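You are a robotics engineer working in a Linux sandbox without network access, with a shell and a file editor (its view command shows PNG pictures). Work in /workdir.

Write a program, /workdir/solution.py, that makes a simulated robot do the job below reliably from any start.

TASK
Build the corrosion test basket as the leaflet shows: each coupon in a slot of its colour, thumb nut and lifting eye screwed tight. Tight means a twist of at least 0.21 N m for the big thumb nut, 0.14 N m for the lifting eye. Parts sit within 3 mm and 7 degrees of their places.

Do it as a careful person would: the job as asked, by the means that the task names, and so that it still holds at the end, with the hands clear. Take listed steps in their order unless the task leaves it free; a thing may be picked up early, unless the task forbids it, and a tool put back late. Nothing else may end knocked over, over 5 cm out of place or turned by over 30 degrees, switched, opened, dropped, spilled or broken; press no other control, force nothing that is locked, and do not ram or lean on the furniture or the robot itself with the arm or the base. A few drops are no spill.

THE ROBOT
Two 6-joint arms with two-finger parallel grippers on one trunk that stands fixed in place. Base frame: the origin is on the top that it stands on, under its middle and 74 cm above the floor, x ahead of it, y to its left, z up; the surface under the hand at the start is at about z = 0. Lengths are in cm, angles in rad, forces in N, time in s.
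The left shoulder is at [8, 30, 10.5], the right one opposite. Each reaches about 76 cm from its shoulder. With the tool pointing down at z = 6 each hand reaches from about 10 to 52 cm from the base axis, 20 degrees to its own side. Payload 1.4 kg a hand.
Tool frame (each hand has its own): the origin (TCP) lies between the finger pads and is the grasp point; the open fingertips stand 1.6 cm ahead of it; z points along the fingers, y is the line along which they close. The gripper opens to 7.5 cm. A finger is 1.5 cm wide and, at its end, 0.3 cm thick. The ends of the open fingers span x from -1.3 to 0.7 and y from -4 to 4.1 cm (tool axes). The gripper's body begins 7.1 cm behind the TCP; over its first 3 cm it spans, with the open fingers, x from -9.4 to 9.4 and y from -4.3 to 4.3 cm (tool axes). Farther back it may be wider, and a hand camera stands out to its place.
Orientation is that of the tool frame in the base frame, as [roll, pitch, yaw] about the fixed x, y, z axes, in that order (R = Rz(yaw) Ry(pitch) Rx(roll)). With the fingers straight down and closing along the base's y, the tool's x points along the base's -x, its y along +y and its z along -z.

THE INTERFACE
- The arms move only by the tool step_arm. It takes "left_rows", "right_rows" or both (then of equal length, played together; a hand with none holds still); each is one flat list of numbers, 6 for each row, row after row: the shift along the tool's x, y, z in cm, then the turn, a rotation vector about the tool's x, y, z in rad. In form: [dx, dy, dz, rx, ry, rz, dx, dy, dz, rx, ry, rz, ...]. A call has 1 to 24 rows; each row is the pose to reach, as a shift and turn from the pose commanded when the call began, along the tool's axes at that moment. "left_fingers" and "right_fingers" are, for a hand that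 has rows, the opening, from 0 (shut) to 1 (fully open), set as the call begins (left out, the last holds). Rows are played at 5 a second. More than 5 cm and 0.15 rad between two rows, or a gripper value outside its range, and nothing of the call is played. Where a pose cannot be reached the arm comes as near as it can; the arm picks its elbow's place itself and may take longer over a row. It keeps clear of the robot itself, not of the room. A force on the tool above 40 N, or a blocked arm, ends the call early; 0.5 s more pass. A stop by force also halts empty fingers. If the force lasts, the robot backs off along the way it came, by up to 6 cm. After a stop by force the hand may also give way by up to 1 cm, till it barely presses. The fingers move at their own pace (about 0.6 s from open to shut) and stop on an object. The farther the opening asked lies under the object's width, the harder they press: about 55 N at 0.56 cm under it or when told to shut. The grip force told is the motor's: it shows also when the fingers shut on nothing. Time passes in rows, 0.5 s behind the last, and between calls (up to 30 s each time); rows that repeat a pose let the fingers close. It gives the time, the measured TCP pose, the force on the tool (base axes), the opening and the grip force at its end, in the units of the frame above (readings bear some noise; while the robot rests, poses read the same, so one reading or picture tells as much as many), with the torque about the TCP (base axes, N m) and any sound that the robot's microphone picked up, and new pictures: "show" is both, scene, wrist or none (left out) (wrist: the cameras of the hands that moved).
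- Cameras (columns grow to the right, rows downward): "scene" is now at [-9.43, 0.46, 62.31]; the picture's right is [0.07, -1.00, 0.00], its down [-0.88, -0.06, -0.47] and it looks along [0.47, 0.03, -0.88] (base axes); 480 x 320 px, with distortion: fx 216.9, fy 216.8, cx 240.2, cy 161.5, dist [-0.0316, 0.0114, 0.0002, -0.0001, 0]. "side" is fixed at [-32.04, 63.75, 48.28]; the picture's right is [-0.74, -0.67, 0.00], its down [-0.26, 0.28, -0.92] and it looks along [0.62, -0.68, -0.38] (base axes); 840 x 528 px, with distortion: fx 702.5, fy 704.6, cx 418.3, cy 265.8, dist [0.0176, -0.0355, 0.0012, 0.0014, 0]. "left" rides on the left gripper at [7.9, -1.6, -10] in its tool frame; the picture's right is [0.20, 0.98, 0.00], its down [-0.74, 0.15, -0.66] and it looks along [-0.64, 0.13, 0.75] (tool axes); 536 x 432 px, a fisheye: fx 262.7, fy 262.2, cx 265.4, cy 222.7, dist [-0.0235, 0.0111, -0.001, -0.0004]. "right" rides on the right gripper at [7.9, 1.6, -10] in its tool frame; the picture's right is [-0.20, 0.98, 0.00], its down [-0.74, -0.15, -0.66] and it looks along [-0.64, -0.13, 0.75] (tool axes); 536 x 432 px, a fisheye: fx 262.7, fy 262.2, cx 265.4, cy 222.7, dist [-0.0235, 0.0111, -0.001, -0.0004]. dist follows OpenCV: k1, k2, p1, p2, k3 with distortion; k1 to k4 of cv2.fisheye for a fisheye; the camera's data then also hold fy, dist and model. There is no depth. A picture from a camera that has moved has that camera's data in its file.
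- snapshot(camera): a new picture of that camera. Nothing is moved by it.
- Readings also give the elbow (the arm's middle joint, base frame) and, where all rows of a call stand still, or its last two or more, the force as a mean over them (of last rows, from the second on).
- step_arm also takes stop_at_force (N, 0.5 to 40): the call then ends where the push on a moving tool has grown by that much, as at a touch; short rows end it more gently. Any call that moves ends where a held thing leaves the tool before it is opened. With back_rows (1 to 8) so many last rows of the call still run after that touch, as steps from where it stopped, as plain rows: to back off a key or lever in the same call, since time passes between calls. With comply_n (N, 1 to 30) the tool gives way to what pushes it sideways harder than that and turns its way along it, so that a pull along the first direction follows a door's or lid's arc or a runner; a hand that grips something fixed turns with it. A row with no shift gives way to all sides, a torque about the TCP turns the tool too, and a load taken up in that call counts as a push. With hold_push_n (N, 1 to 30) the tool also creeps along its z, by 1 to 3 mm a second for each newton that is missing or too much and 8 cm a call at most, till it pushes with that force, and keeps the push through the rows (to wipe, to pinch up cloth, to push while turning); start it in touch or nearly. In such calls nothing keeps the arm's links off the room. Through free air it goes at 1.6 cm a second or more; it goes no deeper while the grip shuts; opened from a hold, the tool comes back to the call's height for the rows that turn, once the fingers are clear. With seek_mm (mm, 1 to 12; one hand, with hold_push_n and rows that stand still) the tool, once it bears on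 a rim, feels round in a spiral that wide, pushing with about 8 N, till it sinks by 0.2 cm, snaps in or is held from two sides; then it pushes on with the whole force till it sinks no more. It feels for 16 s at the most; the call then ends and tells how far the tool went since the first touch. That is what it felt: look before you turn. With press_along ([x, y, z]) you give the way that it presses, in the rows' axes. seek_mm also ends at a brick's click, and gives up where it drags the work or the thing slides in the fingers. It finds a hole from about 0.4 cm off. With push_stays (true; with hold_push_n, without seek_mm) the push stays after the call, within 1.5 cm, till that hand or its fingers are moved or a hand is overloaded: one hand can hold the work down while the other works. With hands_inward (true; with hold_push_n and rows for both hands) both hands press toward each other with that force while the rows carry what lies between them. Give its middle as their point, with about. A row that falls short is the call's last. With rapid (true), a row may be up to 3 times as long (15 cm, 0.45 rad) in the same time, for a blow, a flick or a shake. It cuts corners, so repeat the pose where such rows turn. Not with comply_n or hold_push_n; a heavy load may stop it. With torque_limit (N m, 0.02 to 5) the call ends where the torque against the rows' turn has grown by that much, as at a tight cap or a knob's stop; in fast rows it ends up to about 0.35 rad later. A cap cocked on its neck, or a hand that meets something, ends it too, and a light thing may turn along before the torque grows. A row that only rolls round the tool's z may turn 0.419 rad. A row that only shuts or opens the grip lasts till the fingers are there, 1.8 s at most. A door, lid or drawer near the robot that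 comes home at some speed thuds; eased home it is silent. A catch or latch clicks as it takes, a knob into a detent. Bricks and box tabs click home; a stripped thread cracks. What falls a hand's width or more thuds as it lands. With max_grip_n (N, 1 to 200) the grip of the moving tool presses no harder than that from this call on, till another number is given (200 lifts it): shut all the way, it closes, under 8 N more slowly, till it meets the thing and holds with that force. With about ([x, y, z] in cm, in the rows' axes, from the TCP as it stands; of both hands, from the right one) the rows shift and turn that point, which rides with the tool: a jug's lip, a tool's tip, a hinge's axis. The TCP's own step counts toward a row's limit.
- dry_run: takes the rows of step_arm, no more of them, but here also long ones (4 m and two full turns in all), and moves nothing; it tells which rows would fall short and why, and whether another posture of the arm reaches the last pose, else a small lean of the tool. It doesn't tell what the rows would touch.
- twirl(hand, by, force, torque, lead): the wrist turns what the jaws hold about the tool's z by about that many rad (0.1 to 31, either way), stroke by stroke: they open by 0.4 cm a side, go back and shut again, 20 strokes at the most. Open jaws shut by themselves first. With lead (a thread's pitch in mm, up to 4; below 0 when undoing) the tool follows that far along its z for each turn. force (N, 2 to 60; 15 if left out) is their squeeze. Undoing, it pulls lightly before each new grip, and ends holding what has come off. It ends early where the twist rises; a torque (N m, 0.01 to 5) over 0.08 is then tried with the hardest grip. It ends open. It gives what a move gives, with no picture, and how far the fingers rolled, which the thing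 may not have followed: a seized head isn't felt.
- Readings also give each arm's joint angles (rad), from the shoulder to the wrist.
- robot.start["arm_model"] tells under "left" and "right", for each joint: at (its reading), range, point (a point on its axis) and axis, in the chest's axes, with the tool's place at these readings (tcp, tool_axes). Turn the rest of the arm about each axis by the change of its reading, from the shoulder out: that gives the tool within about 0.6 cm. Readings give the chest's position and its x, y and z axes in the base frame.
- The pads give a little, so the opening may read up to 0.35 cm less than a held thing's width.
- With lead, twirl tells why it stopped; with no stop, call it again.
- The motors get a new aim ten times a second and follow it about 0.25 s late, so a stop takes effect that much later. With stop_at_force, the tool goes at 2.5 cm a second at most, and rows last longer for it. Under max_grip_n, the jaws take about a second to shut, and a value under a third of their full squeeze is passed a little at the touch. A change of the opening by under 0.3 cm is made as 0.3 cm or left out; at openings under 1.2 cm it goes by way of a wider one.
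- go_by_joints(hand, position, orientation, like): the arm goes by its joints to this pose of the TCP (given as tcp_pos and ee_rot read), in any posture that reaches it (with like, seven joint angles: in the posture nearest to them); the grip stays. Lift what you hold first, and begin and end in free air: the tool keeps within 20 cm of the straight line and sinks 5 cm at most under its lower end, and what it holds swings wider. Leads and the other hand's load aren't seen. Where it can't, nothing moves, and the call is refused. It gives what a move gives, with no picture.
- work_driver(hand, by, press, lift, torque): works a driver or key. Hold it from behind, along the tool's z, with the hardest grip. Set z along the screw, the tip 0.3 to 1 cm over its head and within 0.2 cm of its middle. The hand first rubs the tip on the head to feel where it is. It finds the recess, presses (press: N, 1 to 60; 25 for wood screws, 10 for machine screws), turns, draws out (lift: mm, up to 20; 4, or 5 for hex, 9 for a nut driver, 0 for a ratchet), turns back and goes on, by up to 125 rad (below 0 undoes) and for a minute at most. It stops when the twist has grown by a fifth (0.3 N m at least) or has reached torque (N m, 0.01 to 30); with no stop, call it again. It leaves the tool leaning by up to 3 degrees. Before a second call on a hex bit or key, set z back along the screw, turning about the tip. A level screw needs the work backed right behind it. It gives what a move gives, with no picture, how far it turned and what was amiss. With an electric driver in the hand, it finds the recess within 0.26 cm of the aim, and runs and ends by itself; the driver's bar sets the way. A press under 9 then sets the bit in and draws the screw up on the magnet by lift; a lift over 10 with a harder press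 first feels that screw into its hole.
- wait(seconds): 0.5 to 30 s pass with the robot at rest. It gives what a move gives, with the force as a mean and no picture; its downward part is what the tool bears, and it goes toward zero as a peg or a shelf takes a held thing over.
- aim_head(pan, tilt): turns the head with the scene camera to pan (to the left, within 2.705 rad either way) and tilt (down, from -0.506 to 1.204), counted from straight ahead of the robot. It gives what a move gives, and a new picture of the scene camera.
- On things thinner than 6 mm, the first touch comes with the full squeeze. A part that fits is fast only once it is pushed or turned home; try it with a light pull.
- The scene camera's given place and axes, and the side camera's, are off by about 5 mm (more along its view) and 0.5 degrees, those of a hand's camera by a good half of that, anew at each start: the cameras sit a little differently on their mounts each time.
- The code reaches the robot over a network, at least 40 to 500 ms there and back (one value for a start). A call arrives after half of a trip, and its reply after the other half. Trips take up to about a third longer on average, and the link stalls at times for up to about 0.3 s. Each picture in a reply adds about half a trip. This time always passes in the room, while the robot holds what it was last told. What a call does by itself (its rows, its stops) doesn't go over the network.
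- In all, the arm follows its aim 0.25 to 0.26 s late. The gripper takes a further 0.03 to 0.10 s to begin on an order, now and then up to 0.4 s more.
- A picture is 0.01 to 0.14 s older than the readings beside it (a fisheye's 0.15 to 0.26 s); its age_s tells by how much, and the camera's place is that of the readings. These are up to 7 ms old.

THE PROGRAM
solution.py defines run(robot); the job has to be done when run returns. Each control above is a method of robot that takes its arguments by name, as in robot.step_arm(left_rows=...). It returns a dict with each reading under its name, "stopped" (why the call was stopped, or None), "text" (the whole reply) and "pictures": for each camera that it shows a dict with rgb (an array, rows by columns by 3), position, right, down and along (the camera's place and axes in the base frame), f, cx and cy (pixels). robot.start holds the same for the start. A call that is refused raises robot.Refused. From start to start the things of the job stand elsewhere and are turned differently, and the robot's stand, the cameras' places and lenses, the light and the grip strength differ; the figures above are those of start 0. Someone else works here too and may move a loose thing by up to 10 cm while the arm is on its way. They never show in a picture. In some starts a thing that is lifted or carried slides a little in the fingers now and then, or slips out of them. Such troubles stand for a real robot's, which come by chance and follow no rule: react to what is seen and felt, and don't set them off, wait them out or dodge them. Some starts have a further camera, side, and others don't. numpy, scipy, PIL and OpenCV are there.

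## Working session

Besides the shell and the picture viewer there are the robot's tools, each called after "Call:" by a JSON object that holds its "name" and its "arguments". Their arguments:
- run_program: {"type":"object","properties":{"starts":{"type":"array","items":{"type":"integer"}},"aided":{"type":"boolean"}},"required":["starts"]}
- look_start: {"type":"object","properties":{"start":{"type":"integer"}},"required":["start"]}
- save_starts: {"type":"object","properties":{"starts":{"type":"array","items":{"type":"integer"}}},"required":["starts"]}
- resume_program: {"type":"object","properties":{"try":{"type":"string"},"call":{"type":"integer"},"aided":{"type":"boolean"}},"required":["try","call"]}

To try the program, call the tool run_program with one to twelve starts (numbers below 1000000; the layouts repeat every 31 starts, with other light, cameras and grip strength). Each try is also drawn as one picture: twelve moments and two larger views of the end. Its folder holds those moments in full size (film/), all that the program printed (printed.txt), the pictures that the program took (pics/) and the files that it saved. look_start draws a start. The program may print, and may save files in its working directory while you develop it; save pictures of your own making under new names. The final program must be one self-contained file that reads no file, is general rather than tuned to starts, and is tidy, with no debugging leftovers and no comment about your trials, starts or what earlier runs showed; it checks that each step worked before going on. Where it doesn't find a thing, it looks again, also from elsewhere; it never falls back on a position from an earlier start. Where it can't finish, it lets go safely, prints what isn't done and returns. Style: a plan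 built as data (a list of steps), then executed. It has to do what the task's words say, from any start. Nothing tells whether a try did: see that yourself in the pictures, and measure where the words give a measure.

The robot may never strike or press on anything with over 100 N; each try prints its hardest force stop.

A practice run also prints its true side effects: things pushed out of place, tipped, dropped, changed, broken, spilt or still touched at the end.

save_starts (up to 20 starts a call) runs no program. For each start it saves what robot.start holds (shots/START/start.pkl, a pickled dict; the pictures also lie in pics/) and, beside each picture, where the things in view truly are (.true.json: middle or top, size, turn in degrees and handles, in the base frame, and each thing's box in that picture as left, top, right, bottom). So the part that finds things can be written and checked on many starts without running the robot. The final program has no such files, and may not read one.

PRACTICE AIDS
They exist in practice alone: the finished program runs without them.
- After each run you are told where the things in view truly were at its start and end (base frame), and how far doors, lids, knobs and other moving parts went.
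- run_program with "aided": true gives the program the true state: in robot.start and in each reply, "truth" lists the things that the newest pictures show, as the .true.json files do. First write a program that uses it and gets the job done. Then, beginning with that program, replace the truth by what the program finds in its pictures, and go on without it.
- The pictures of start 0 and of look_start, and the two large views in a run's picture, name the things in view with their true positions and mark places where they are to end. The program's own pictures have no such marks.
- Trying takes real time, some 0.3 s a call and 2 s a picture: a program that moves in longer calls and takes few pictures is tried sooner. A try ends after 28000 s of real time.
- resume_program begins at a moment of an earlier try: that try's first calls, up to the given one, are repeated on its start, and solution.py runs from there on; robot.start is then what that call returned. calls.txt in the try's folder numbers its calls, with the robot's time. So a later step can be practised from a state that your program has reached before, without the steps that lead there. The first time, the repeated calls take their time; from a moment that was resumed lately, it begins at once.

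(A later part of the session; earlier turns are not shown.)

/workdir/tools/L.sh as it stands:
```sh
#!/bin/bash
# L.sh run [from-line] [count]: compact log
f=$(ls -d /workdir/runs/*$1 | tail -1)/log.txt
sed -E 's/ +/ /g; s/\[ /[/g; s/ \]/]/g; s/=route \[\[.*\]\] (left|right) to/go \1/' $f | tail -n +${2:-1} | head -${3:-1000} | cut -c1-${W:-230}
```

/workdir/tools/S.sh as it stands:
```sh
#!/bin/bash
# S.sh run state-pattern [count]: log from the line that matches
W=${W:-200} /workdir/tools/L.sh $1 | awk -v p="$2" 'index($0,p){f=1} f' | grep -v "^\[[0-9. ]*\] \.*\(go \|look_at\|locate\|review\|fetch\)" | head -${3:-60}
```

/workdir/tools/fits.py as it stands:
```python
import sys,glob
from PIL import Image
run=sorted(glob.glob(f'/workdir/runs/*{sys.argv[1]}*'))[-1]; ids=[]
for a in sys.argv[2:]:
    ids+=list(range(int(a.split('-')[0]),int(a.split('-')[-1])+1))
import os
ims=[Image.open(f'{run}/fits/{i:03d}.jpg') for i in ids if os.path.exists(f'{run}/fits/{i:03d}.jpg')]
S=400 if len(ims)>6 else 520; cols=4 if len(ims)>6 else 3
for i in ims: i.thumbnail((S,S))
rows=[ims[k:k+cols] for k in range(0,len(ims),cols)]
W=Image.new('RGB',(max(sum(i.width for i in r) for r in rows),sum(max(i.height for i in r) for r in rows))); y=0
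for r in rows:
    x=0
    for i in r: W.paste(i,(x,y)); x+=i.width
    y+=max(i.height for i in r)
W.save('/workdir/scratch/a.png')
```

View /workdir/scratch/a.png

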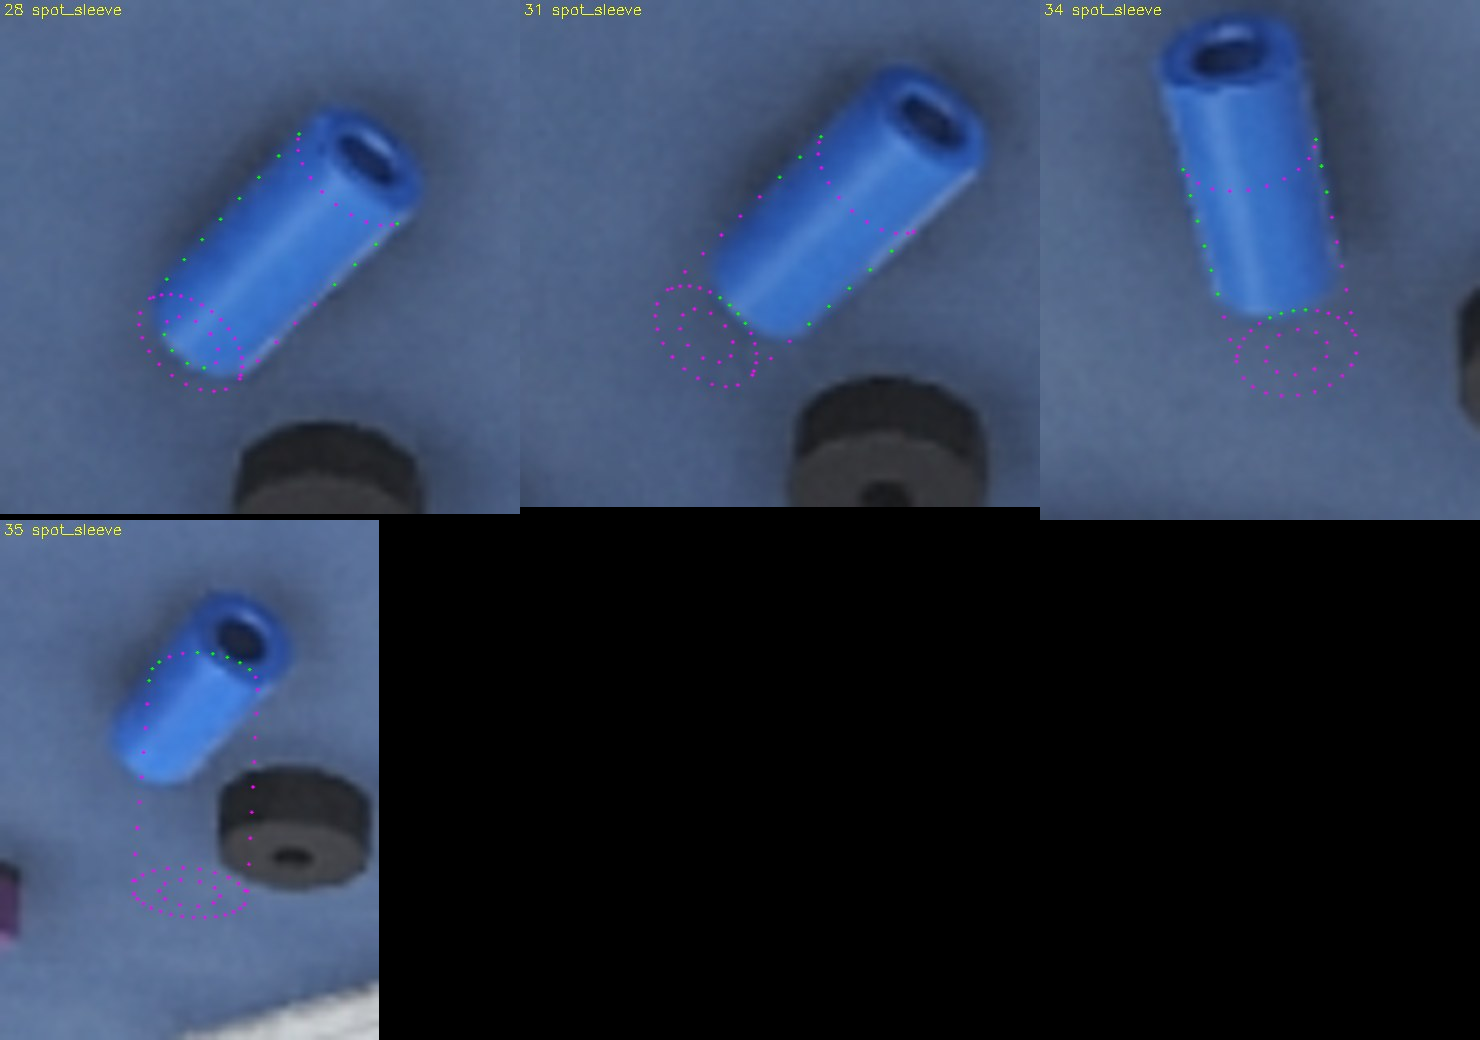

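```bash
cd /workdir && W=190 tools/S.sh 028_start5 "SIMULATED" 200 | grep -v sight_ | head -50
```

```text
[72 150.9] SIMULATED SLIP at [15.5 0.81 27.01]
[72 150.9] TROUBLE simulated slip
[72 150.9] recover <fit sleeve>
[73 152.3] .=fingers None tcp [15.48 0.83 27.01] lean 29 gap 3.0 F [0.2 -0.4 -0.3] lag [4 -8 6 8 -6 3]
[74 154.2] .hunt sleeve
[78 163.8] ..inspect sleeve [16.02 -0.15]
[83 176.3] ...=find [[13.84 4.95 4.2],0.34] 
[83 176.3] fit40 spot_sleeve share 0.30 n 10 moved [0.05 0.06 -0.23 0. 0. -3.1]
[83 176.3] ...=see False right sleeve est [13.84 4.95 4.2] yaw 53.6 tilt 90.0 TRUE [15.1, 3.8, 4.3] z0 3.4 yaw -147.0 tilt 90
[85 181.7] fit43 spot_sleeve share 0.42 n 21 moved [-0.03 -0.04 0.12 -0.01 -0. -0.47]
[85 181.7] ....=see False right sleeve est [13.84 4.95 4.2] yaw 53.6 tilt 90.0 TRUE [15.1, 3.8, 4.3] z0 3.4 yaw -147.0 tilt 90
[88 185.1] fit45 spot_sleeve share 0.35 n 14 moved [-0.06 -0.11 0.03 0.04 -0. 0.47]
[88 185.1] ....=see False right sleeve est [13.84 4.95 4.2] yaw 53.6 tilt 90.0 TRUE [15.1, 3.8, 4.3] z0 3.4 yaw -147.0 tilt 90
[89 185.1] ..=inspect None sleeve est [13.84 4.95 4.2] yaw 53.6 tilt 90.0 TRUE [15.1, 3.8, 4.3] z0 3.4 yaw -147.0 tilt 90
[103 226.6] ..inspect sleeve [15.4 7.4]
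[113 264.4] ...=find [[14.16 6.79 4.2],0.19] 
[113 264.4] ..=inspect None sleeve est [15.4 7.4 3.3] yaw 0.0 tilt 0.0 TRUE [15.1, 3.8, 4.3] z0 3.4 yaw -147.0 tilt 90
[113 264.4] TROUBLE cannot find the sleeve
[113 264.4] recover <fit sleeve>
[113 264.4] fit <fit sleeve>
[116 274.0] fit48 spot_sleeve share 0.12 n 7 moved [-0.06 -0.13 0.01 0.01 -0. -0.]
[116 274.0] ....=see False right sleeve est [16.02 -0.15 0.] yaw 0.0 tilt 0.0 TRUE [15.1, 3.8, 4.3] z0 3.4 yaw -147.0 tilt 90
[119 277.6] fit51 spot_sleeve share 0.20 n 8 moved [-0.09 0.09 0.01 0. -0.01 -0.]
[119 277.6] ....=see False right sleeve est [16.02 -0.15 0.] yaw 0.0 tilt 0.0 TRUE [15.1, 3.8, 4.3] z0 3.4 yaw -147.0 tilt 90
[120 277.6] ...hunt sleeve
[124 289.6] ....inspect sleeve [16.02 -0.15]
[129 302.0] .....=find [[14.6 1.97 4.2],0.29] 
[129 302.0] ....=inspect None sleeve est [16.02 -0.15 3.3] yaw 0.0 tilt 0.0 TRUE [15.1, 3.8, 4.3] z0 3.4 yaw -147.0 tilt 90
[143 344.7] ....inspect sleeve [15.23 7.34]
[153 381.9] .....=find [[14.4 7. 4.2],0.19] 
[153 381.9] ....=inspect None sleeve est [15.23 7.34 3.3] yaw 0.0 tilt 0.0 TRUE [15.1, 3.8, 4.3] z0 3.4 yaw -147.0 tilt 90
[153 381.9] TROUBLE cannot find the sleeve
[153 381.9] recover <fit sleeve>
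[153 381.9] fit <fit sleeve>
[156 393.2] fit54 spot_sleeve share 0.10 n 6 moved [-0.04 -0.08 0.02 0.01 -0.01 -0.]
[156 393.2] ....=see False right sleeve est [16.02 -0.15 0.] yaw 0.0 tilt 0.0 TRUE [15.1, 3.8, 4.3] z0 3.4 yaw -147.0 tilt 90
[159 396.8] fit57 spot_sleeve share 0.21 n 9 moved [-0.26 0.1 0.01 -0. -0. -0.]
[159 396.8] ....=see False right sleeve est [16.02 -0.15 0.] yaw 0.0 tilt 0.0 TRUE [15.1, 3.8, 4.3] z0 3.4 yaw -147.0 tilt 90
[160 396.8] ...hunt sleeve
[164 408.8] ....inspect sleeve [16.02 -0.15]
[169 421.1] .....=find [[14.35 5.89 4.2],0.32] 
[169 421.1] fit58 spot_sleeve share 0.36 n 22 moved [0.27 -0.32 0.11 0.12 0. -6.03]
[169 421.1] .....=see False right sleeve est [14.35 5.89 4.2] yaw 4.9 tilt 90.0 TRUE [15.1, 3.8, 4.3] z0 3.4 yaw -147.0 tilt 90
[171 426.3] fit61 spot_sleeve share 0.27 n 15 moved [-0. -0.2 -0.08 -0.05 -0. -1.98]
[171 426.3] ......=see False right sleeve est [14.35 5.89 4.2] yaw 4.9 tilt 90.0 TRUE [15.1, 3.8, 4.3] z0 3.4 yaw -147.0 tilt 90
[174 429.9] fit63 spot_sleeve share 0.35 n 20 moved [0.15 -0.09 -0.01 0.02 0. 1.12]
[174 429.9] ......=see False right sleeve est [14.35 5.89 4.2] yaw 4.9 tilt 90.0 TRUE [15.1, 3.8, 4.3] z0 3.4 yaw -147.0 tilt 90
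[175 429.9] ....=inspect None sleeve est [14.35 5.89 4.2] yaw 4.9 tilt 90.0 TRUE [15.1, 3.8, 4.3] z0 3.4 yaw -147.0 tilt 90
[189 470.9] ....inspect sleeve [15.19 7.42]
[199 508.8] .....=find [[14.33 6.93 4.2],0.18] 
```

```bash
cd /workdir && grep -E "TROUBLE|SIMUL|STATE|=find|=inspect|pick " runs/028_start1/log.txt | sed -E 's/ +/ /g' | cut -c1-200 | grep -v "=pick\|simulated slip" | head -120
```

```text
[ 0 0.0] STATE 0 0 calibrate cameras
[ 6 16.0] STATE 6 1 find parts
[ 26 70.7] STATE 26 2 stand foot
[ 27 70.7] .pick foot grip(2.4 left w0.8 lean 20/20 to None)
[ 45 121.7] STATE 45 3 fit carrier
[ 51 140.7] ..pick carrier grip(1.2 left w2.4 lean 45/45 to foot)
[ 92 235.3] STATE 92 4 fit sleeve
[ 93 235.3] ..pick sleeve grip(2.0 right w1.8 lean 30/30 to foot)
[ 108 280.5] SIMULATED SLIP at [ 21.86 -10.08 17.98]
[ 119 307.2] ...=find [[ 27.59 -13.7 0.9 ],0.89] 
[ 119 307.2] ..=inspect [right,] sleeve est [ 27.45 -13.66 0.8 ] yaw -9.3 tilt 90.0 TRUE [25.9, -15.7, 0.9] z0 -0.3 yaw 171.0 tilt 90
[ 122 312.9] ..pick sleeve grip(2.2 right w1.8 lean -50/50 to foot)
[ 145 361.5] STATE 145 5 fit coupon 1
[ 146 361.5] ..pick coupon 1 grip(2.4 left w0.3 lean 15/15 to carrier)
[ 174 432.4] STATE 174 6 fit coupon 2
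[ 175 432.4] ..pick coupon 2 grip(2.4 right w0.3 lean 5/5 to carrier)
[ 188 473.2] SIMULATED SLIP at [23.06 -9.25 12.82]
[ 202 516.7] ...=find [[ 21.24 -12.69 0.15],0.86] 
[ 208 528.0] ..=inspect None coupon 2 est [ 21.24 -12.69 0.15] yaw 171.6 tilt 90.0 TRUE [20.7, -9.4, 0.9] z0 0.0 yaw 171.0 tilt 90
[ 220 565.7] ...=find [[54.13 34.51 0.15],0.00] 
[ 220 565.7] ..=inspect None coupon 2 est [49.44 39.14 0.95] yaw 0.0 tilt 90.0 TRUE [41.5, -6.9, 3.9] z0 0.4 yaw -101.0 tilt 0
[ 224 574.5] ...=find [[45.8 33.33 0.15],0.00] 
[ 224 574.5] ..=inspect None coupon 2 est [45.56 33.48 0.95] yaw 0.0 tilt 90.0 TRUE [37.3, -6.1, 3.9] z0 0.4 yaw -101.0 tilt 0
[ 232 592.9] ...=find [[53.34 -2.78 1.95],0.00] 
[ 232 592.9] ..=inspect None coupon 2 est [47. -0.3 1.95] yaw 0.0 tilt 90.0 TRUE [45.6, -7.7, 3.9] z0 0.4 yaw -101.0 tilt 0
[ 237 614.3] TROUBLE cannot find the coupon 2
[ 242 625.5] TROUBLE no grip suits the coupon 2
[ 263 684.6] .....=find [[ 21.22 -12.64 0.15],0.85] 
[ 269 696.6] ....=inspect None coupon 2 est [ 21.22 -12.64 0.15] yaw 170.9 tilt 90.0 TRUE [20.7, -9.4, 0.9] z0 0.0 yaw 171.0 tilt 90
[ 281 734.1] .....=find [[48.91 41.08 0.15],0.00] 
[ 281 734.1] ....=inspect None coupon 2 est [49.26 39. 0.95] yaw 0.0 tilt 90.0 TRUE [41.5, -6.9, 3.9] z0 0.4 yaw -101.0 tilt 0
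[ 285 743.1] .....=find [[45.94 33.54 0.15],0.00] 
[ 285 743.1] ....=inspect None coupon 2 est [45.8 33.18 0.95] yaw 0.0 tilt 90.0 TRUE [37.3, -6.1, 3.9] z0 0.4 yaw -101.0 tilt 0
[ 294 773.6] .....=find [[52.93 -8.83 0.15],0.04] 
[ 294 773.6] ....=inspect None coupon 2 est [54.95 -3.48 0.15] yaw 0.0 tilt 90.0 TRUE [45.6, -7.7, 3.9] z0 0.4 yaw -101.0 tilt 0
[ 296 779.2] TROUBLE cannot find the coupon 2
[ 305 799.8] TROUBLE no grip suits the coupon 2
[ 326 858.6] .....=find [[ 21.24 -12.61 0.15],0.79] 
[ 332 870.4] ....=inspect None coupon 2 est [ 21.24 -12.61 0.15] yaw 170.4 tilt 90.0 TRUE [20.7, -9.4, 0.9] z0 0.0 yaw 171.0 tilt 90
[ 344 907.4] .....=find [[47.05 32.98 0.15],0.00] 
[ 344 907.4] ....=inspect None coupon 2 est [46.82 33.12 0.95] yaw 0.0 tilt 90.0 TRUE [41.5, -6.9, 3.9] z0 0.4 yaw -101.0 tilt 0
[ 348 916.7] .....=find [[51.27 31.78 0.15],0.00] 
[ 348 916.7] ....=inspect None coupon 2 est [49.59 39.28 0.95] yaw 0.0 tilt 90.0 TRUE [41.5, -6.9, 3.9] z0 0.4 yaw -101.0 tilt 0
[ 357 947.7] .....=find [[53.06 -8.27 0.15],0.04] 
[ 357 947.7] ....=inspect None coupon 2 est [54.92 -4.07 0.15] yaw 0.0 tilt 90.0 TRUE [45.6, -7.7, 3.9] z0 0.4 yaw -101.0 tilt 0
[ 366 975.6] .....=find [[45.21 34.45 0.15],0.00] 
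[ 366 975.6] ....=inspect None coupon 2 est [44.66 36.63 0.95] yaw 0.0 tilt 90.0 TRUE [37.3, -6.1, 3.9] z0 0.4 yaw -101.0 tilt 0
[ 366 975.6] TROUBLE cannot find the coupon 2
[ 366 975.6] STATE 366 7 fit coupon 3
[ 367 975.6] ..pick coupon 3 grip(2.6 right w0.3 lean 5/5 to carrier)
[ 385 1022.0] STATE 385 8 fit coupon 4
[ 386 1022.0] ..pick coupon 4 grip(2.5 right w0.3 lean 10/10 to carrier)
[ 395 1042.7] SIMULATED SLIP at [16.57 -3.08 13.4 ]
[ 412 1079.1] ...=find [[22.28 -9.1 1.74],0.73] 
[ 418 1089.2] ..=inspect None coupon 4 est [22.28 -9.1 1.74] yaw -155.3 tilt 90.0 TRUE [19.8, -6.6, 1.9] z0 0.0 yaw -3.0 tilt 74
[ 430 1125.8] ...=find [[51.07 34.74 0.15],0.00] 
[ 430 1125.8] ..=inspect None coupon 4 est [49.33 39.05 0.95] yaw 0.0 tilt 90.0 TRUE [41.5, -6.9, 3.9] z0 0.4 yaw -101.0 tilt 0
[ 434 1134.9] ...=find [[46. 33.24 0.15],0.00] 
[ 434 1134.9] ..=inspect None coupon 4 est [45.76 33.38 0.95] yaw 0.0 tilt 90.0 TRUE [41.5, -6.9, 3.9] z0 0.4 yaw -101.0 tilt 0
[ 440 1148.8] ...=find [[22.51 -9.87 0.15],0.84] 
[ 440 1148.8] ..=inspect [left,] coupon 4 est [ 21.37 -10.65 0.15] yaw -163.4 tilt 90.0 TRUE [19.8, -6.6, 1.9] z0 0.0 yaw -3.0 tilt 74
[ 446 1165.1] TROUBLE no grip suits the coupon 4
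[ 451 1175.0] TROUBLE no grip suits the coupon 4
[ 456 1184.7] TROUBLE no grip suits the coupon 4
[ 474 1225.0] .....=find [[22.41 -9.03 1.65],0.72] 
[ 480 1236.0] ....=inspect None coupon 4 est [22.41 -9.03 1.65] yaw -152.6 tilt 90.0 TRUE [19.8, -6.6, 1.9] z0 0.0 yaw -3.0 tilt 74
[ 492 1273.2] .....=find [[46.56 35.56 0.15],0.00] 
[ 492 1273.2] ....=inspect None coupon 4 est [49.62 39.14 0.95] yaw 0.0 tilt 90.0 TRUE [41.5, -6.9, 3.9] z0 0.4 yaw -101.0 tilt 0
[ 496 1281.3] .....=find [[51.74 32.76 0.15],0.00] 
[ 496 1281.3] ....=inspect None coupon 4 est [45.55 33.38 0.95] yaw 0.0 tilt 90.0 TRUE [41.5, -6.9, 3.9] z0 0.4 yaw -101.0 tilt 0
[ 504 1300.0] .....=find [[46.2 -6.84 5.81],0.00] 
[ 504 1300.0] ....=inspect None coupon 4 est [46.2 -0.18 1.95] yaw 0.0 tilt 90.0 TRUE [45.6, -7.7, 3.9] z0 0.4 yaw -101.0 tilt 0
[ 508 1309.0] .....=find [[43.8 -8.89 2.68],0.00] 
[ 508 1309.0] ....=inspect None coupon 4 est [41.8 0.7 1.95] yaw 0.0 tilt 90.0 TRUE [41.5, -6.9, 3.9] z0 0.4 yaw -101.0 tilt 0
[ 513 1331.3] TROUBLE cannot find the coupon 4
[ 524 1366.2] TROUBLE no grip suits the coupon 4
[ 524 1366.2] STATE 524 9 fit coupon 5
[ 525 1366.2] ..pick coupon 5 grip(2.3 right w0.3 lean 15/15 to carrier)
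[ 547 1424.7] STATE 547 10 fit coupon 6
[ 548 1424.7] ..pick coupon 6 grip(2.3 right w0.3 lean 35/35 to carrier)
[ 570 1476.9] STATE 570 11 fit guard rod 1
[ 571 1476.9] ..pick guard rod 1 grip(2.5 right w1.0 lean 0/0 to carrier)
[ 589 1514.2] STATE 589 12 fit guard rod 2
[ 590 1514.2] ..pick guard rod 2 grip(2.5 right w1.0 lean 10/10 to carrier)
[ 598 1534.8] SIMULATED SLIP at [15.48 -2.67 12.23]
[ 615 1572.4] ...=find [[16.15 -2.88 8.09],0.29] 
[ 615 1572.4] ..=inspect None guard rod 2 est [ 9.25 -6.21 4.09] yaw 0.0 tilt 90.0 TRUE [14.9, -2.7, 4.1] z0 0.0 yaw -78.0 tilt 0
[ 622 1594.4] ...=find [[48.11 40.87 0.5 ],0.00] 
[ 622 1594.4] ..=inspect None guard rod 2 est [42.62 38.8 1.3 ] yaw 0.0 tilt 90.0 TRUE [14.9, -2.7, 4.1] z0 0.0 yaw -78.0 tilt 0
[ 627 1606.4] ...=find [[ 22.15 -11.95 0.5 ],0.00] 
[ 627 1606.4] ..=inspect None guard rod 2 est [23.96 -4.93 4.09] yaw 0.0 tilt 90.0 TRUE [18.5, -10.6, 6.1] z0 2.0 yaw -77.0 tilt 0
[ 631 1615.5] ...=find [[ 21.93 -12.26 1.65],0.00] 
[ 631 1615.5] ..=inspect None guard rod 2 est [15.49 1.54 4.09] yaw 0.0 tilt 90.0 TRUE [14.9, -2.7, 4.1] z0 0.0 yaw -78.0 tilt 0
[ 640 1643.0] ...=find [[49.66 -5.26 4.87],0.40] 
[ 646 1652.0] ..=inspect None guard rod 2 est [49.66 -5.26 4.87] yaw 33.8 tilt 129.5 TRUE [44.4, -13.8, 4.5] z0 0.4 yaw -101.0 tilt 0
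[ 650 1659.1] ...=find [[47.81 15.15 4.95],0.44] 
[ 650 1659.1] ..=inspect [right,] guard rod 2 est [46.47 12.05 4.89] yaw 42.9 tilt 109.7 TRUE [44.4, -13.8, 4.5] z0 0.4 yaw -101.0 tilt 0
[ 653 1665.5] TROUBLE no grip suits the guard rod 2
[ 658 1674.8] TROUBLE no grip suits the guard rod 2
[ 663 1683.9] TROUBLE no grip suits the guard rod 2
[ 668 1693.0] TROUBLE no grip suits the guard rod 2
[ 673 1701.9] TROUBLE no grip suits the guard rod 2
[ 673 1701.9] STATE 673 13 fit guard rod 3
[ 674 1701.9] ..pick guard rod 3 grip(2.4 right w1.0 lean -20/20 to carrier)
[ 689 1735.7] STATE 689 14 fit keeper
[ 690 1735.7] ..pick keeper grip(2.4 left w2.4 lean 20/20 to foot)
[ 716 1800.7] STATE 716 15 fit washer
[ 717 1800.7] ..pick washer grip(2.3 left w2.5 lean -30/30 to foot)
[ 729 1829.9] SIMULATED SLIP at [19.24 -7.87 18.56]
[ 740 1858.2] ...=find [[ 11.34 -10.54 0. ],0.00] 
[ 740 1858.2] ..=inspect None washer est [ 8.61 -8.85 3.3 ] yaw 0.0 tilt 0.0 TRUE [21.8, -10.7, 2.1] z0 1.8 yaw -150.0 tilt 0
[ 747 1883.7] ...=find [[ 15.11 -11.98 0. ],0.00] 
[ 747 1883.7] ..=inspect None washer est [ 11. -13.8 3.3] yaw 0.0 tilt 0.0 TRUE [21.8, -10.7, 2.1] z0 1.8 yaw -150.0 tilt 0
[ 751 1891.7] ...=find [[ 22.89 -10.8 1.63],0.75] 
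[ 751 1891.7] ..=inspect [left,] washer est [ 22.97 -10.57 1.63] yaw -39.0 tilt 0.0 TRUE [21.8, -10.7, 2.1] z0 1.8 yaw -150.0 tilt 0
[ 752 1891.7] ..pick washer grip(2.1 left w2.5 lean -20/20 to foot)
[ 782 1962.9] STATE 782 16 fit nut
[ 783 1962.9] ..pick nut grip(2.4 right w3.2 lean 20/20 to foot)
[ 794 1996.1] SIMULATED SLIP at [ 39.37 -29.73 6.57]
[ 803 2018.1] TROUBLE no grip suits the nut
```

```bash
cd /workdir && W=190 tools/S.sh 028_start1 "[794 " 30 | grep -v sight_ ; echo; W=190 tools/S.sh 028_start1 "[202 " 14 | grep -v sight_; grep -E "TROUBLE|SIMUL|STATE|=find|=inspect|pick " runs/028_start29/log.txt | sed -E 's/ +/ /g' | cut -c1-200 | grep -v "=pick\|simulated slip" | head -120
```

```text
[202 516.7] ...=find [[21.24 -12.69 0.15],0.86] 
[202 516.7] fit93 spot_coupon2 share 0.00 n 0 moved [0. 0. 0. 0. 0. 0.]
[202 516.7] no overlay OpenCV(4.12.0) /io/opencv/modules/imgproc/src/imgwarp.cpp:1703: error: (-215:Assertion failed) !_map1.empty() in function 'remap'

[202 516.7] ...=see False left coupon 2 est [21.24 -12.69 0.15] yaw 171.6 tilt 90.0 TRUE [20.7, -9.4, 0.9] z0 0.0 yaw 171.0 tilt 90
[204 523.9] fit96 spot_coupon2 share 0.00 n 0 moved [0. 0. 0. 0. 0. 0.]
[204 523.9] no overlay OpenCV(4.12.0) /io/opencv/modules/imgproc/src/imgwarp.cpp:1703: error: (-215:Assertion failed) !_map1.empty() in function 'remap'

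[204 523.9] ....=see False left coupon 2 est [21.24 -12.69 0.15] yaw 171.6 tilt 90.0 TRUE [20.7, -9.4, 0.9] z0 0.0 yaw 171.0 tilt 90
[207 528.0] fit99 spot_coupon2 share 0.00 n 0 moved [0. 0. 0. 0. 0. 0.]
[ 0 0.0] STATE 0 0 calibrate cameras
[ 6 14.0] STATE 6 1 find parts
[ 55 144.6] ...=find [[ 55.53 -14.48 0. ],0.74] 
[ 55 144.6] ..=inspect [right,] nut est [ 55.9 -14.28 -0.22] yaw 80.2 tilt 0.0 TRUE [54.1, -15.4, 0.7] z0 0.0 yaw -30.0 tilt 0
[ 55 144.6] STATE 55 2 stand foot
[ 56 144.6] .pick foot grip(2.4 left w0.8 lean 20/20 to None)
[ 75 199.1] STATE 75 3 fit carrier
[ 76 199.1] ..pick carrier grip(2.3 left w2.4 lean -25/25 to foot)
[ 97 235.3] STATE 97 4 fit sleeve
[ 98 235.3] ..pick sleeve grip(2.0 left w1.8 lean 30/30 to foot)
[ 106 253.2] SIMULATED SLIP at [48.3 5.09 7.59]
[ 120 278.8] ...=find [[49.27 4.68 0.9 ],0.93] 
[ 120 278.8] ..=inspect [left,] sleeve est [49.36 4.55 0.7 ] yaw -101.0 tilt 90.0 TRUE [46.3, 4.2, 0.9] z0 -0.1 yaw 77.0 tilt 90
[ 121 278.8] ..pick sleeve grip(1.9 left w1.8 lean -57/57 to foot)
[ 142 318.5] STATE 142 5 fit coupon 1
[ 143 318.5] ..pick coupon 1 grip(2.3 left w0.3 lean 15/15 to carrier)
[ 162 355.4] STATE 162 6 fit coupon 2
[ 163 355.4] ..pick coupon 2 grip(2.3 left w0.3 lean 15/15 to carrier)
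[ 173 374.2] SIMULATED SLIP at [35.08 9.33 13.58]
[ 187 386.4] TROUBLE the coupon 2 is not seen in its place
[ 199 397.6] TROUBLE the coupon 2 is not seen in its place
[ 211 408.4] TROUBLE the coupon 2 is not seen in its place
[ 223 419.6] TROUBLE the coupon 2 is not seen in its place
[ 235 430.7] TROUBLE the coupon 2 is not seen in its place
[ 235 430.7] STATE 235 7 fit coupon 3
[ 236 430.7] ..pick coupon 3 grip(2.1 left w0.3 lean 20/20 to carrier)
[ 256 469.2] STATE 256 8 fit coupon 4
[ 257 469.2] ..pick coupon 4 grip(2.3 left w0.3 lean 35/35 to carrier)
[ 274 499.5] STATE 274 9 fit coupon 5
[ 275 499.5] ..pick coupon 5 grip(2.3 left w0.3 lean 35/35 to carrier)
[ 284 516.5] SIMULATED SLIP at [23.07 8.12 24.44]
[ 295 540.8] ...=find [[36.68 3.21 0.15],0.98] 
[ 295 540.8] ..=inspect [right,] coupon 5 est [36.68 3.34 0.25] yaw -83.0 tilt 90.0 TRUE [31.8, 2.0, 0.2] z0 0.0 yaw -84.0 tilt 90
[ 296 540.8] ..pick coupon 5 grip(1.8 left w2.0 lean -50/50 to carrier)
[ 316 589.0] STATE 316 10 fit coupon 6
[ 317 589.0] ..pick coupon 6 grip(2.3 left w0.3 lean 35/35 to carrier)
[ 337 626.4] STATE 337 11 fit guard rod 1
[ 338 626.4] ..pick guard rod 1 grip(2.1 right w1.0 lean 30/30 to carrier)
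[ 361 675.0] STATE 361 12 fit guard rod 2
[ 362 675.0] ..pick guard rod 2 grip(2.3 left w1.0 lean 40/40 to carrier)
[ 385 728.2] STATE 385 13 fit guard rod 3
[ 386 728.2] ..pick guard rod 3 grip(2.3 right w1.0 lean 30/30 to carrier)
[ 398 760.6] SIMULATED SLIP at [43.37 -9.84 12.29]
[ 409 785.6] ...=find [[39.16 -9.85 2.22],0.86] 
[ 409 785.6] ..=inspect [right,] guard rod 3 est [ 39.87 -10.02 2.09] yaw 73.4 tilt 90.0 TRUE [41.0, -11.8, 2.3] z0 1.6 yaw -108.0 tilt 90
[ 410 785.6] ..pick guard rod 3 grip(1.8 left w1.0 lean 60/120 to None)
[ 430 832.8] ..pick guard rod 3 grip(2.1 right w1.0 lean 65/65 to carrier)
[ 438 857.2] ..pick guard rod 3 grip(2.1 right w1.0 lean 65/65 to carrier)
[ 463 902.7] STATE 463 14 fit keeper
[ 464 902.7] ..pick keeper grip(2.4 left w2.4 lean 20/20 to foot)
[ 501 971.5] TROUBLE the keeper is not seen in its place
[ 513 984.0] TROUBLE the keeper is not seen in its place
[ 516 987.3] STATE 516 15 fit washer
[ 517 987.3] ..pick washer grip(2.3 left w2.5 lean 30/30 to foot)
[ 530 1009.8] SIMULATED SLIP at [ 26.12 -18.77 5.7 ]
[ 547 1039.0] ...=find [[ 28.6 -17.83 1.84],0.81] 
[ 547 1039.0] ..=inspect [right,] washer est [ 28.57 -17.86 1.77] yaw 130.2 tilt 0.0 TRUE [27.1, -18.2, 2.1] z0 1.8 yaw -42.0 tilt 180
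[ 548 1039.0] ..pick washer grip(2.4 left w2.5 lean 20/20 to foot)
[ 595 1114.4] TROUBLE the washer is not seen in its place
[ 607 1127.2] TROUBLE the washer is not seen in its place
[ 619 1140.2] TROUBLE the washer is not seen in its place
[ 631 1153.2] TROUBLE the washer is not seen in its place
[ 643 1166.1] TROUBLE the washer is not seen in its place
[ 643 1166.1] STATE 643 16 fit nut
[ 644 1166.1] ..pick nut grip(2.3 right w3.2 lean 30/30 to foot)
[ 657 1199.0] SIMULATED SLIP at [ 55.39 -14.89 11.31]
[ 664 1213.8] TROUBLE no grip suits the nut
[ 669 1225.2] TROUBLE no grip suits the nut
[ 674 1236.3] TROUBLE no grip suits the nut
[ 679 1248.2] TROUBLE no grip suits the nut
[ 684 1259.7] TROUBLE no grip suits the nut
```

```bash
cd /workdir && grep -h -o "! step_arm [^|]*" runs/0*/log.txt | sort | uniq -c | sort -rn | head; for f in $(grep -l -E "leaves|left the|slipped|no longer" runs/02[0-6]*/log.txt); do echo "== $f"; sed -E 's/ +/ /g' $f | grep -n -B7 -E "! step_arm.*(leave|left the|held|slip)" | grep -vE "fit[0-9]" | cut -c1-220 | tail -8; done
```

```text
     39 ! step_arm None 
      2 ! step_arm stopped in row 5 (right hand): the held thing left the tool; the commanded pose is now the measured one 
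      1 ! step_arm stopped in row 7 (left hand): the held thing left the tool; the commanded pose is now the measured one 
      1 ! step_arm stopped in row 5 (left hand): the held thing left the tool; the commanded pose is now the measured one 
      1 ! step_arm stopped in row 4 (right hand): the held thing left the tool; the commanded pose is now the measured one 
== runs/020_start3/log.txt
599-[ 383 790.5] .=fingers None tcp [16.47 -4.4 13.99] lean 0 gap 5.18 F [-0.6 0.1 -0.8] lag [-3 -6 0 -1 5 -3]
600-[ 384 793.4] .=sweep None tcp [16.5 -4.24 14.15] lean 0 gap 5.18 F [1.1 1.2 0.9] lag [-1 -9 10 -6 5 5] M [0. 0. 0.]
601-[ 385 796.2] .=fingers None tcp [16.41 -4.31 14.15] lean 0 gap 3.04 F [0. 1. 1.2] lag [ -2 -10 11 -10 4 8]
602-[ 387 803.2] .=sweep None tcp [16.54 -4.43 13.99] lean 0 gap 3.04 F [ 0.2 -0.4 -1.6] lag [-2 -2 -1 1 8 -4] M [-0.04 0. 0.04]
603-[ 388 804.5] .=fingers None tcp [16.5 -4.42 14.02] lean 0 gap 5.14 F [0.6 1.3 1.1] lag [-4 -1 0 0 8 -1]
604-[ 389 807.3] .=sweep None tcp [16.51 -4.22 14.01] lean 0 gap 5.14 F [-0.2 -0.8 0. ] lag [ 0 -9 7 -1 5 7] M [-0.02 -0.03 -0.07]
605-[ 390 810.4] .=fingers None tcp [16.43 -4.34 14.03] lean 0 gap 3.04 F [-0.5 -0.8 0.5] lag [-1 -8 6 -7 4 8]
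606:[ 392 818.0] ! step_arm stopped in row 4 (right hand): the held thing left the tool; the commanded pose is now the measured one | stopped in row 4 (right hand): the held thing left the tool; the commanded pose is now
== runs/020_start7/log.txt
160-[ 100 232.5] ....=see True left rack est [ 34.37 -14.48 -0.03] yaw -0.8 tilt 0.2
162-[ 100 232.5] ...=see True left coupon 1 est [ 23.91 -11.34 0.4 ] yaw 89.1 tilt 0.3 local [-10.51 3. 0.4 -0.1 0.11 89.88] TRUE [24.5, -10.5, 3.9] z0 0.4 yaw -89.0 tilt 0
163-[ 103 239.2] ...=settle None miss [0.11 0.04 0.1 ] rot [-0.35 -0.17 0.02] droop [ 0 1 -3 -3 0 3]
164-[ 104 241.3] ...=fingers None tcp [ 23.96 -11.04 7.56] lean 15 gap 0.21 F [-1.1 1.3 -1. ] lag [ 0 3 -5 -2 3 4]
165:[ 105 243.1] ! step_arm stopped in row 5 (left hand): the held thing left the tool; the commanded pose is now the measured one | stopped in row 5 (left hand): the held thing left the tool; the commanded pose is now t
== runs/025_start25/log.txt
533-[ 319 593.6] ..pick keeper grip(2.4 left) foot
534-[ 319 593.6] ...=route [[1.33 0.14 1.5 1.18 0.13 0.36],[-1.5 -0. 1.35 1.3 0. 0. ]] right to [ 8.27 -61.97 24.86] lean 28
535-[ 321 603.8] ...=route [[ 1.51 -0.01 1.1 1.38 0. -0. ],[ 0.04 0.1 1.56 1.36 -0.34 -1.74],[ 0.04 0.28 1.77 1.15 -0.34 -1.74]] left to [39.13 29.76 5.29] lean 20
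537-[ 324 613.3] ...=see True left keeper est [39.1 29.37 -0.28] yaw 128.1 tilt 0.4 TRUE [38.8, 30.3, 1.2] z0 0.0 yaw 10.0 tilt 0
538-[ 326 617.5] ...=settle None miss [0.01 0.05 0.05] rot [-0.16 -0.18 0.03] droop [-2 -1 -2 -2 2 0]
539-[ 327 619.7] ...=fingers None tcp [39.13 29.77 2.5 ] lean 20 gap 2.29 F [ 0.2 0.5 -0.2] lag [-5 0 -3 -3 3 1]
540:[ 328 621.6] ! step_arm stopped in row 7 (left hand): the held thing left the tool; the commanded pose is now the measured one | stopped in row 7 (left hand): the held thing left the tool; the commanded pose is now t
== runs/026_start11/log.txt
171-[ 100 229.2] ...=settle None miss [-0.04 -0.16 -0.19] rot [-0.32 -0.19 -0.01] droop [0 0 0 0 0 0]
172-[ 103 235.3] ...=settle None miss [ 0.08 -0.07 0.01] rot [ 0.02 -0.12 0.15] droop [ 1 1 4 -2 -2 -1]
173-[ 104 237.1] ...=fingers None tcp [35.51 0.3 3.74] lean 25 gap 2.3 F [ 0. -0.7 1.2] lag [-1 1 5 -3 0 0]
174-[ 105 239.0] ..=pick None tcp [35.39 0.26 6.18] lean 25 gap 2.3 F [ 0.1 0.2 -3.2] lag [ -1 -25 -14 -9 -36 0]
175-[ 105 239.0] .insert carrier 13.30 1.50
176-[ 105 239.0] ..take_aim carrier 13.30
177-[ 105 239.0] ...=route [[ 1.05 0.28 1.29 1.29 -0.42 1.86],[ 1.04 -0.29 1.91 1.35 0.4 -1.99]] right to [ 9.73 -3.62 20.12] lean 25
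178:[ 106 240.5] ! step_arm stopped in row 5 (right hand): the held thing left the tool; the commanded pose is now the measured one | stopped in row 5 (right hand): the held thing left the tool; the commanded pose is now
== runs/026_start18/log.txt
401-[ 220 413.8] ...=see True right rack est [ 32.49 -13.08 -0.19] yaw 5.0 tilt 0.5
402-[ 221 416.2] ...=settle None miss [-0.1 0.04 0.16] rot [ 0.21 -0.18 -0.1 ] droop [ 2 -3 1 2 -3 -1]
403-[ 222 418.5] ...=fingers None tcp [ 38.98 -15.79 7.57] lean 10 gap 0.87 F [-0.1 0.9 0.6] lag [ 1 5 -4 3 -3 0]
404-[ 223 420.5] ..=pick None tcp [ 38.97 -15.71 10.32] lean 10 gap 0.87 F [-0.8 -0.5 -1. ] lag [ 0 -6 -9 11 -3 -1]
405-[ 223 420.5] .insert guard rod 2 1.40 0.00
406-[ 223 420.5] ..take_aim guard rod 2 1.40
407-[ 223 420.5] ...=route [[0.44 0.06 1.45 1.19 0.14 0.95],[1.4 0.27 1.24 1.33 0.12 0.72],[1.4 0.4 1.33 1.28 0.12 0.72]] right to [13.36 6.68 12.3 ] lean 10
408:[ 224 422.1] ! step_arm stopped in row 5 (right hand): the held thing left the tool; the commanded pose is now the measured one | stopped in row 5 (right hand): the held thing left the tool; the commanded pose is now
```

```bash
cd /workdir && W=190 tools/S.sh 028_start29 "[173 " 22 | grep -v sight_; python3 tools/fits.py 028_start5 40 43 45 58
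```

```text
[173 374.2] SIMULATED SLIP at [35.08 9.33 13.58]
[173 374.2] TROUBLE simulated slip
[173 374.2] recover <fit coupon 2>
[174 375.6] .=fingers None tcp [35.08 9.33 13.58] lean 16 gap 1.5 F [0.8 0.1 -0.2] lag [-1 -10 -5 3 5 6]
[177 379.3] ...=see True left foot est [29.88 12.24 0.07] yaw -103.6 tilt 0.3 TRUE [28.8, 11.7, 7.4] z0 0.0 yaw -106.0 tilt 0
[177 379.3] fit72 refine_coupon2 share 0.50 n 12 moved [-0.01 0.01 0.01 -0.37 -0.2 -0.17]
[177 379.3] ..=see True left coupon 2 est [32.49 9.75 1.95] yaw 136.4 tilt 0.3 local [1.8 3.12 0.4 -0. -0. -120.01] TRUE [27.9, 8.3, 5.5] z0 2.0 yaw -105.0 tilt 0
[177 379.3] fit <fit coupon 2>
[178 379.3] ..=see True left foot est [29.88 12.23 0.06] yaw -103.7 tilt 0.3 TRUE [28.8, 11.7, 7.4] z0 0.0 yaw -106.0 tilt 0
[178 379.3] fit74 refine_coupon2 share 0.35 n 8 moved [-0. 0.01 0. -0.33 -0.08 -0.4]
[178 379.3] fit75 refine_coupon2 share 0.35 n 8 moved [-0. 0.01 0. -0.33 -0.08 -0.4]
[178 379.3] .=see False left coupon 2 est [32.49 9.74 1.95] yaw 136.3 tilt 0.3 local [1.8 3.12 0.4 -0. -0. -120.01] TRUE [27.9, 8.3, 5.5] z0 2.0 yaw -105.0 tilt 0
[180 381.2] ...=see True left foot est [29.87 12.28 0.06] yaw -103.5 tilt 0.4 TRUE [28.8, 11.7, 7.4] z0 0.0 yaw -106.0 tilt 0
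[180 381.2] fit78 refine_coupon2 share 0.33 n 8 moved [0. 0.02 -0.01 -0.46 -0.02 -0.44]
[180 381.2] fit79 refine_coupon2 share 0.33 n 8 moved [0. 0.02 -0.01 -0.46 -0.02 -0.44]
[180 381.2] ..=see False left coupon 2 est [32.49 9.79 1.94] yaw 136.5 tilt 0.4 local [1.8 3.12 0.4 -0. -0. -120.01] TRUE [27.9, 8.3, 5.5] z0 2.0 yaw -105.0 tilt 0
```

View /workdir/scratch/a.png

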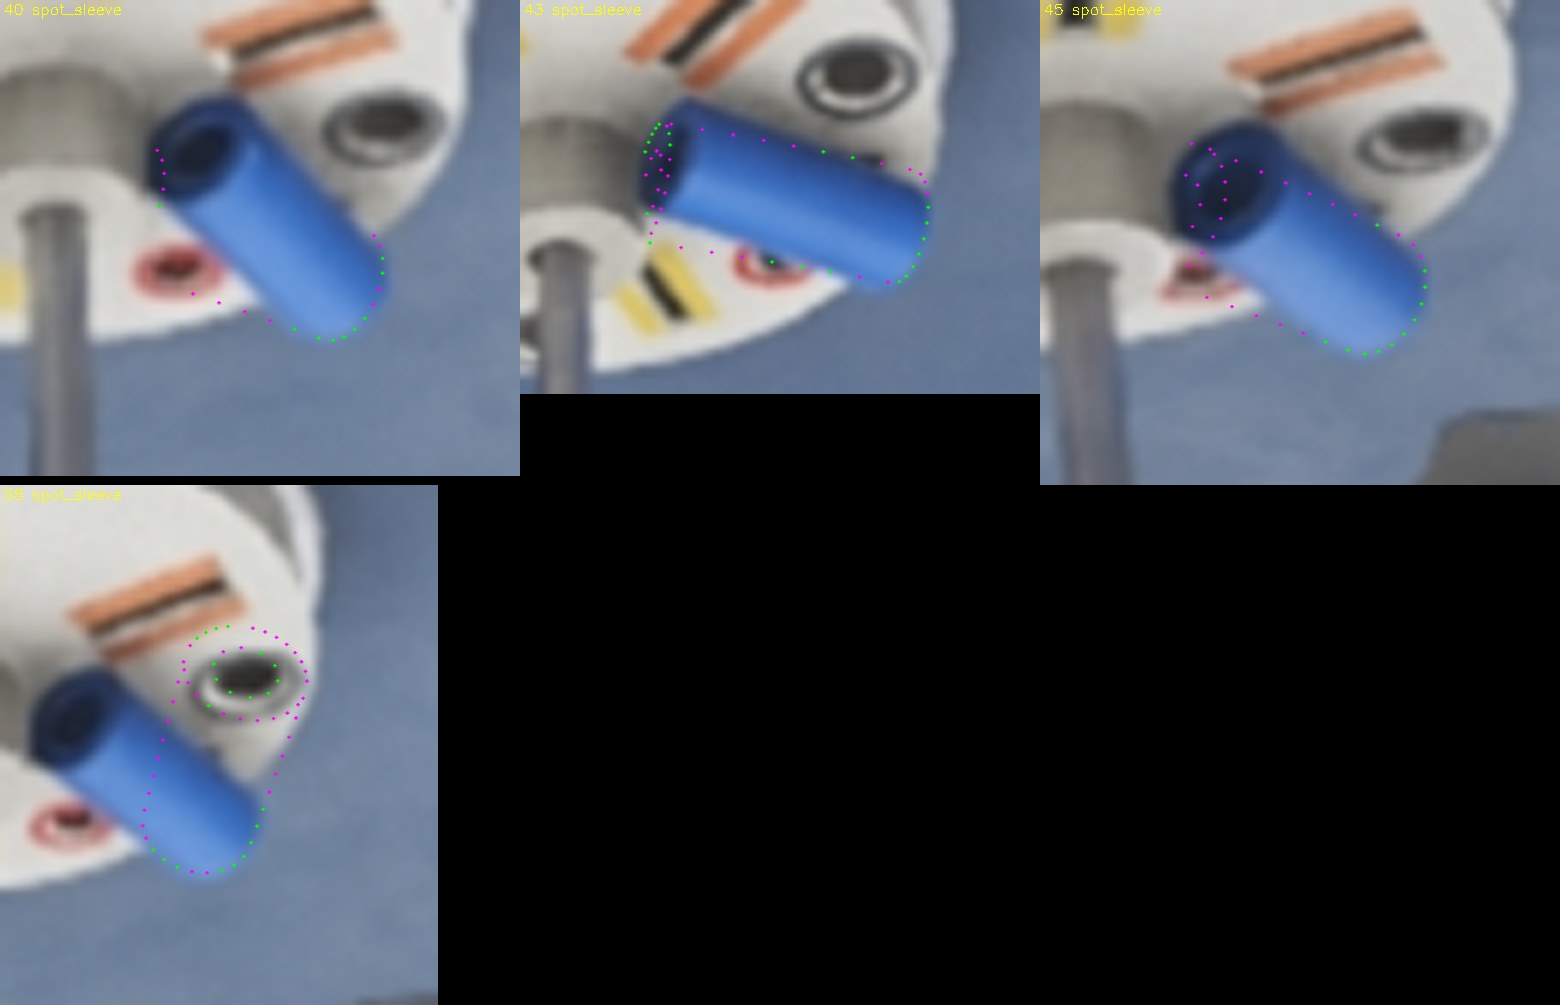

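```bash
cd /workdir && W=190 tools/S.sh 028_start29 "[409 " 70 | grep -E "guard" | grep -v "rack est" | head -30; python3 tools/fits.py 028_start29 $(grep -E "fit[0-9]+ (spot|in_hand)_guardrod3" runs/028_start29/log.txt | grep spot | sed -E 's/.*fit([0-9]+) .*/\1/' | head -8)
```

```text
[409 785.6] fit215 spot_guardrod3 share 0.51 n 20 moved [0.03 -0.12 -0.12 0.02 0. 0.15]
[409 785.6] ...=see True right guard rod 3 est [39.87 -10.02 2.09] yaw 73.4 tilt 90.0 TRUE [41.0, -11.8, 2.3] z0 1.6 yaw -108.0 tilt 90
[409 785.6] ..=inspect [right,] guard rod 3 est [39.87 -10.02 2.09] yaw 73.4 tilt 90.0 TRUE [41.0, -11.8, 2.3] z0 1.6 yaw -108.0 tilt 90
[409 785.6] fit <fit guard rod 3>
[410 785.6] ..pick guard rod 3 grip(1.8 left w1.0 lean 60/120 to None)
[415 805.4] fit217 spot_guardrod3 share 0.71 n 27 moved [0.03 -0.04 -0.21 0. 0. -0.27]
[415 805.4] ...=see True left guard rod 3 est [40.23 -10.28 2.01] yaw 73.1 tilt 90.0 TRUE [41.0, -11.8, 2.3] z0 1.6 yaw -108.0 tilt 90
[421 817.4] ..put_down guard rod 3
[423 822.4] fit218 in_hand_guardrod3 share 0.73 n 16 moved [0.14 0.07 -0.02 0.12 -0.78 0.7]
[423 822.4] fit219 in_hand_guardrod3 share 0.40 n 8 moved [0.02 -0.01 0.02 0.1 0.32 0.37]
[423 822.4] fit220 in_hand_guardrod3 share 0.48 n 11 moved [-0.01 -0.03 0.02 0.07 0.43 0.14]
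[423 822.4] fit221 in_hand_guardrod3 share 0.82 n 18 moved [0.16 0.07 -0.01 0.11 -0.39 0.67]
[423 822.4] fit222 in_hand_guardrod3 share 0.40 n 8 moved [-0.02 0. 0.01 0.07 0.37 0.3]
[423 822.4] fit223 in_hand_guardrod3 share 0.62 n 15 moved [0.04 -0.02 0.02 -0.02 0.74 -0.13]
[423 822.4] ...=see True left guard rod 3 est [11.53 6.63 3.23] yaw 59.5 tilt 89.1 inhand [3.83 0.12 -0.57] TRUE [12.3, 5.2, 3.3] z0 2.6 yaw -121.0 tilt 90
[424 825.1] ...let_go guard rod 3
[429 832.8] fit225 spot_guardrod3 share 0.38 n 15 moved [0.12 -0.32 -0. 0. 0. 0.43]
[429 832.8] .....=see True left guard rod 3 est [11.81 5.84 0.5] yaw 60.4 tilt 90.0 TRUE [12.4, 4.7, 0.5] z0 -0.2 yaw -121.0 tilt 90
[430 832.8] ..pick guard rod 3 grip(2.1 right w1.0 lean 65/65 to carrier)
[435 852.4] fit227 spot_guardrod3 share 0.33 n 13 moved [-0.09 -0. -0. 0. -0. -0.01]
[435 852.4] ...=see False right guard rod 3 est [11.81 5.84 0.5] yaw 60.4 tilt 90.0 TRUE [12.4, 4.7, 0.5] z0 -0.2 yaw -121.0 tilt 90
[437 857.2] fit229 spot_guardrod3 share 0.46 n 18 moved [-0.15 -0.01 -0.01 -0. -0. 1.97]
[437 857.2] .....=see True right guard rod 3 est [10.87 7.12 0.49] yaw 59.4 tilt 90.0 TRUE [12.4, 4.7, 0.5] z0 -0.2 yaw -121.0 tilt 90
[438 857.2] ..pick guard rod 3 grip(2.1 right w1.0 lean 65/65 to carrier)
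[440 862.0] fit231 spot_guardrod3 share 0.44 n 17 moved [-0.07 0.03 -0. 0. -0. 1.1]
[440 862.0] ...=see True right guard rod 3 est [10.62 6.41 0.5] yaw 60.5 tilt 90.0 TRUE [12.4, 4.7, 0.5] z0 -0.2 yaw -121.0 tilt 90
[444 869.7] .insert guard rod 3 1.40 0.00
[444 869.7] ..take_aim guard rod 3 1.40
[447 876.2] fit232 in_hand_guardrod3 share 0.59 n 16 moved [0.04 -0.02 -0. 0.05 -0.13 -0.15]
[447 876.2] fit233 in_hand_guardrod3 share 0.61 n 17 moved [-0. -0.03 0. 0.05 -0.35 -0.14]
```

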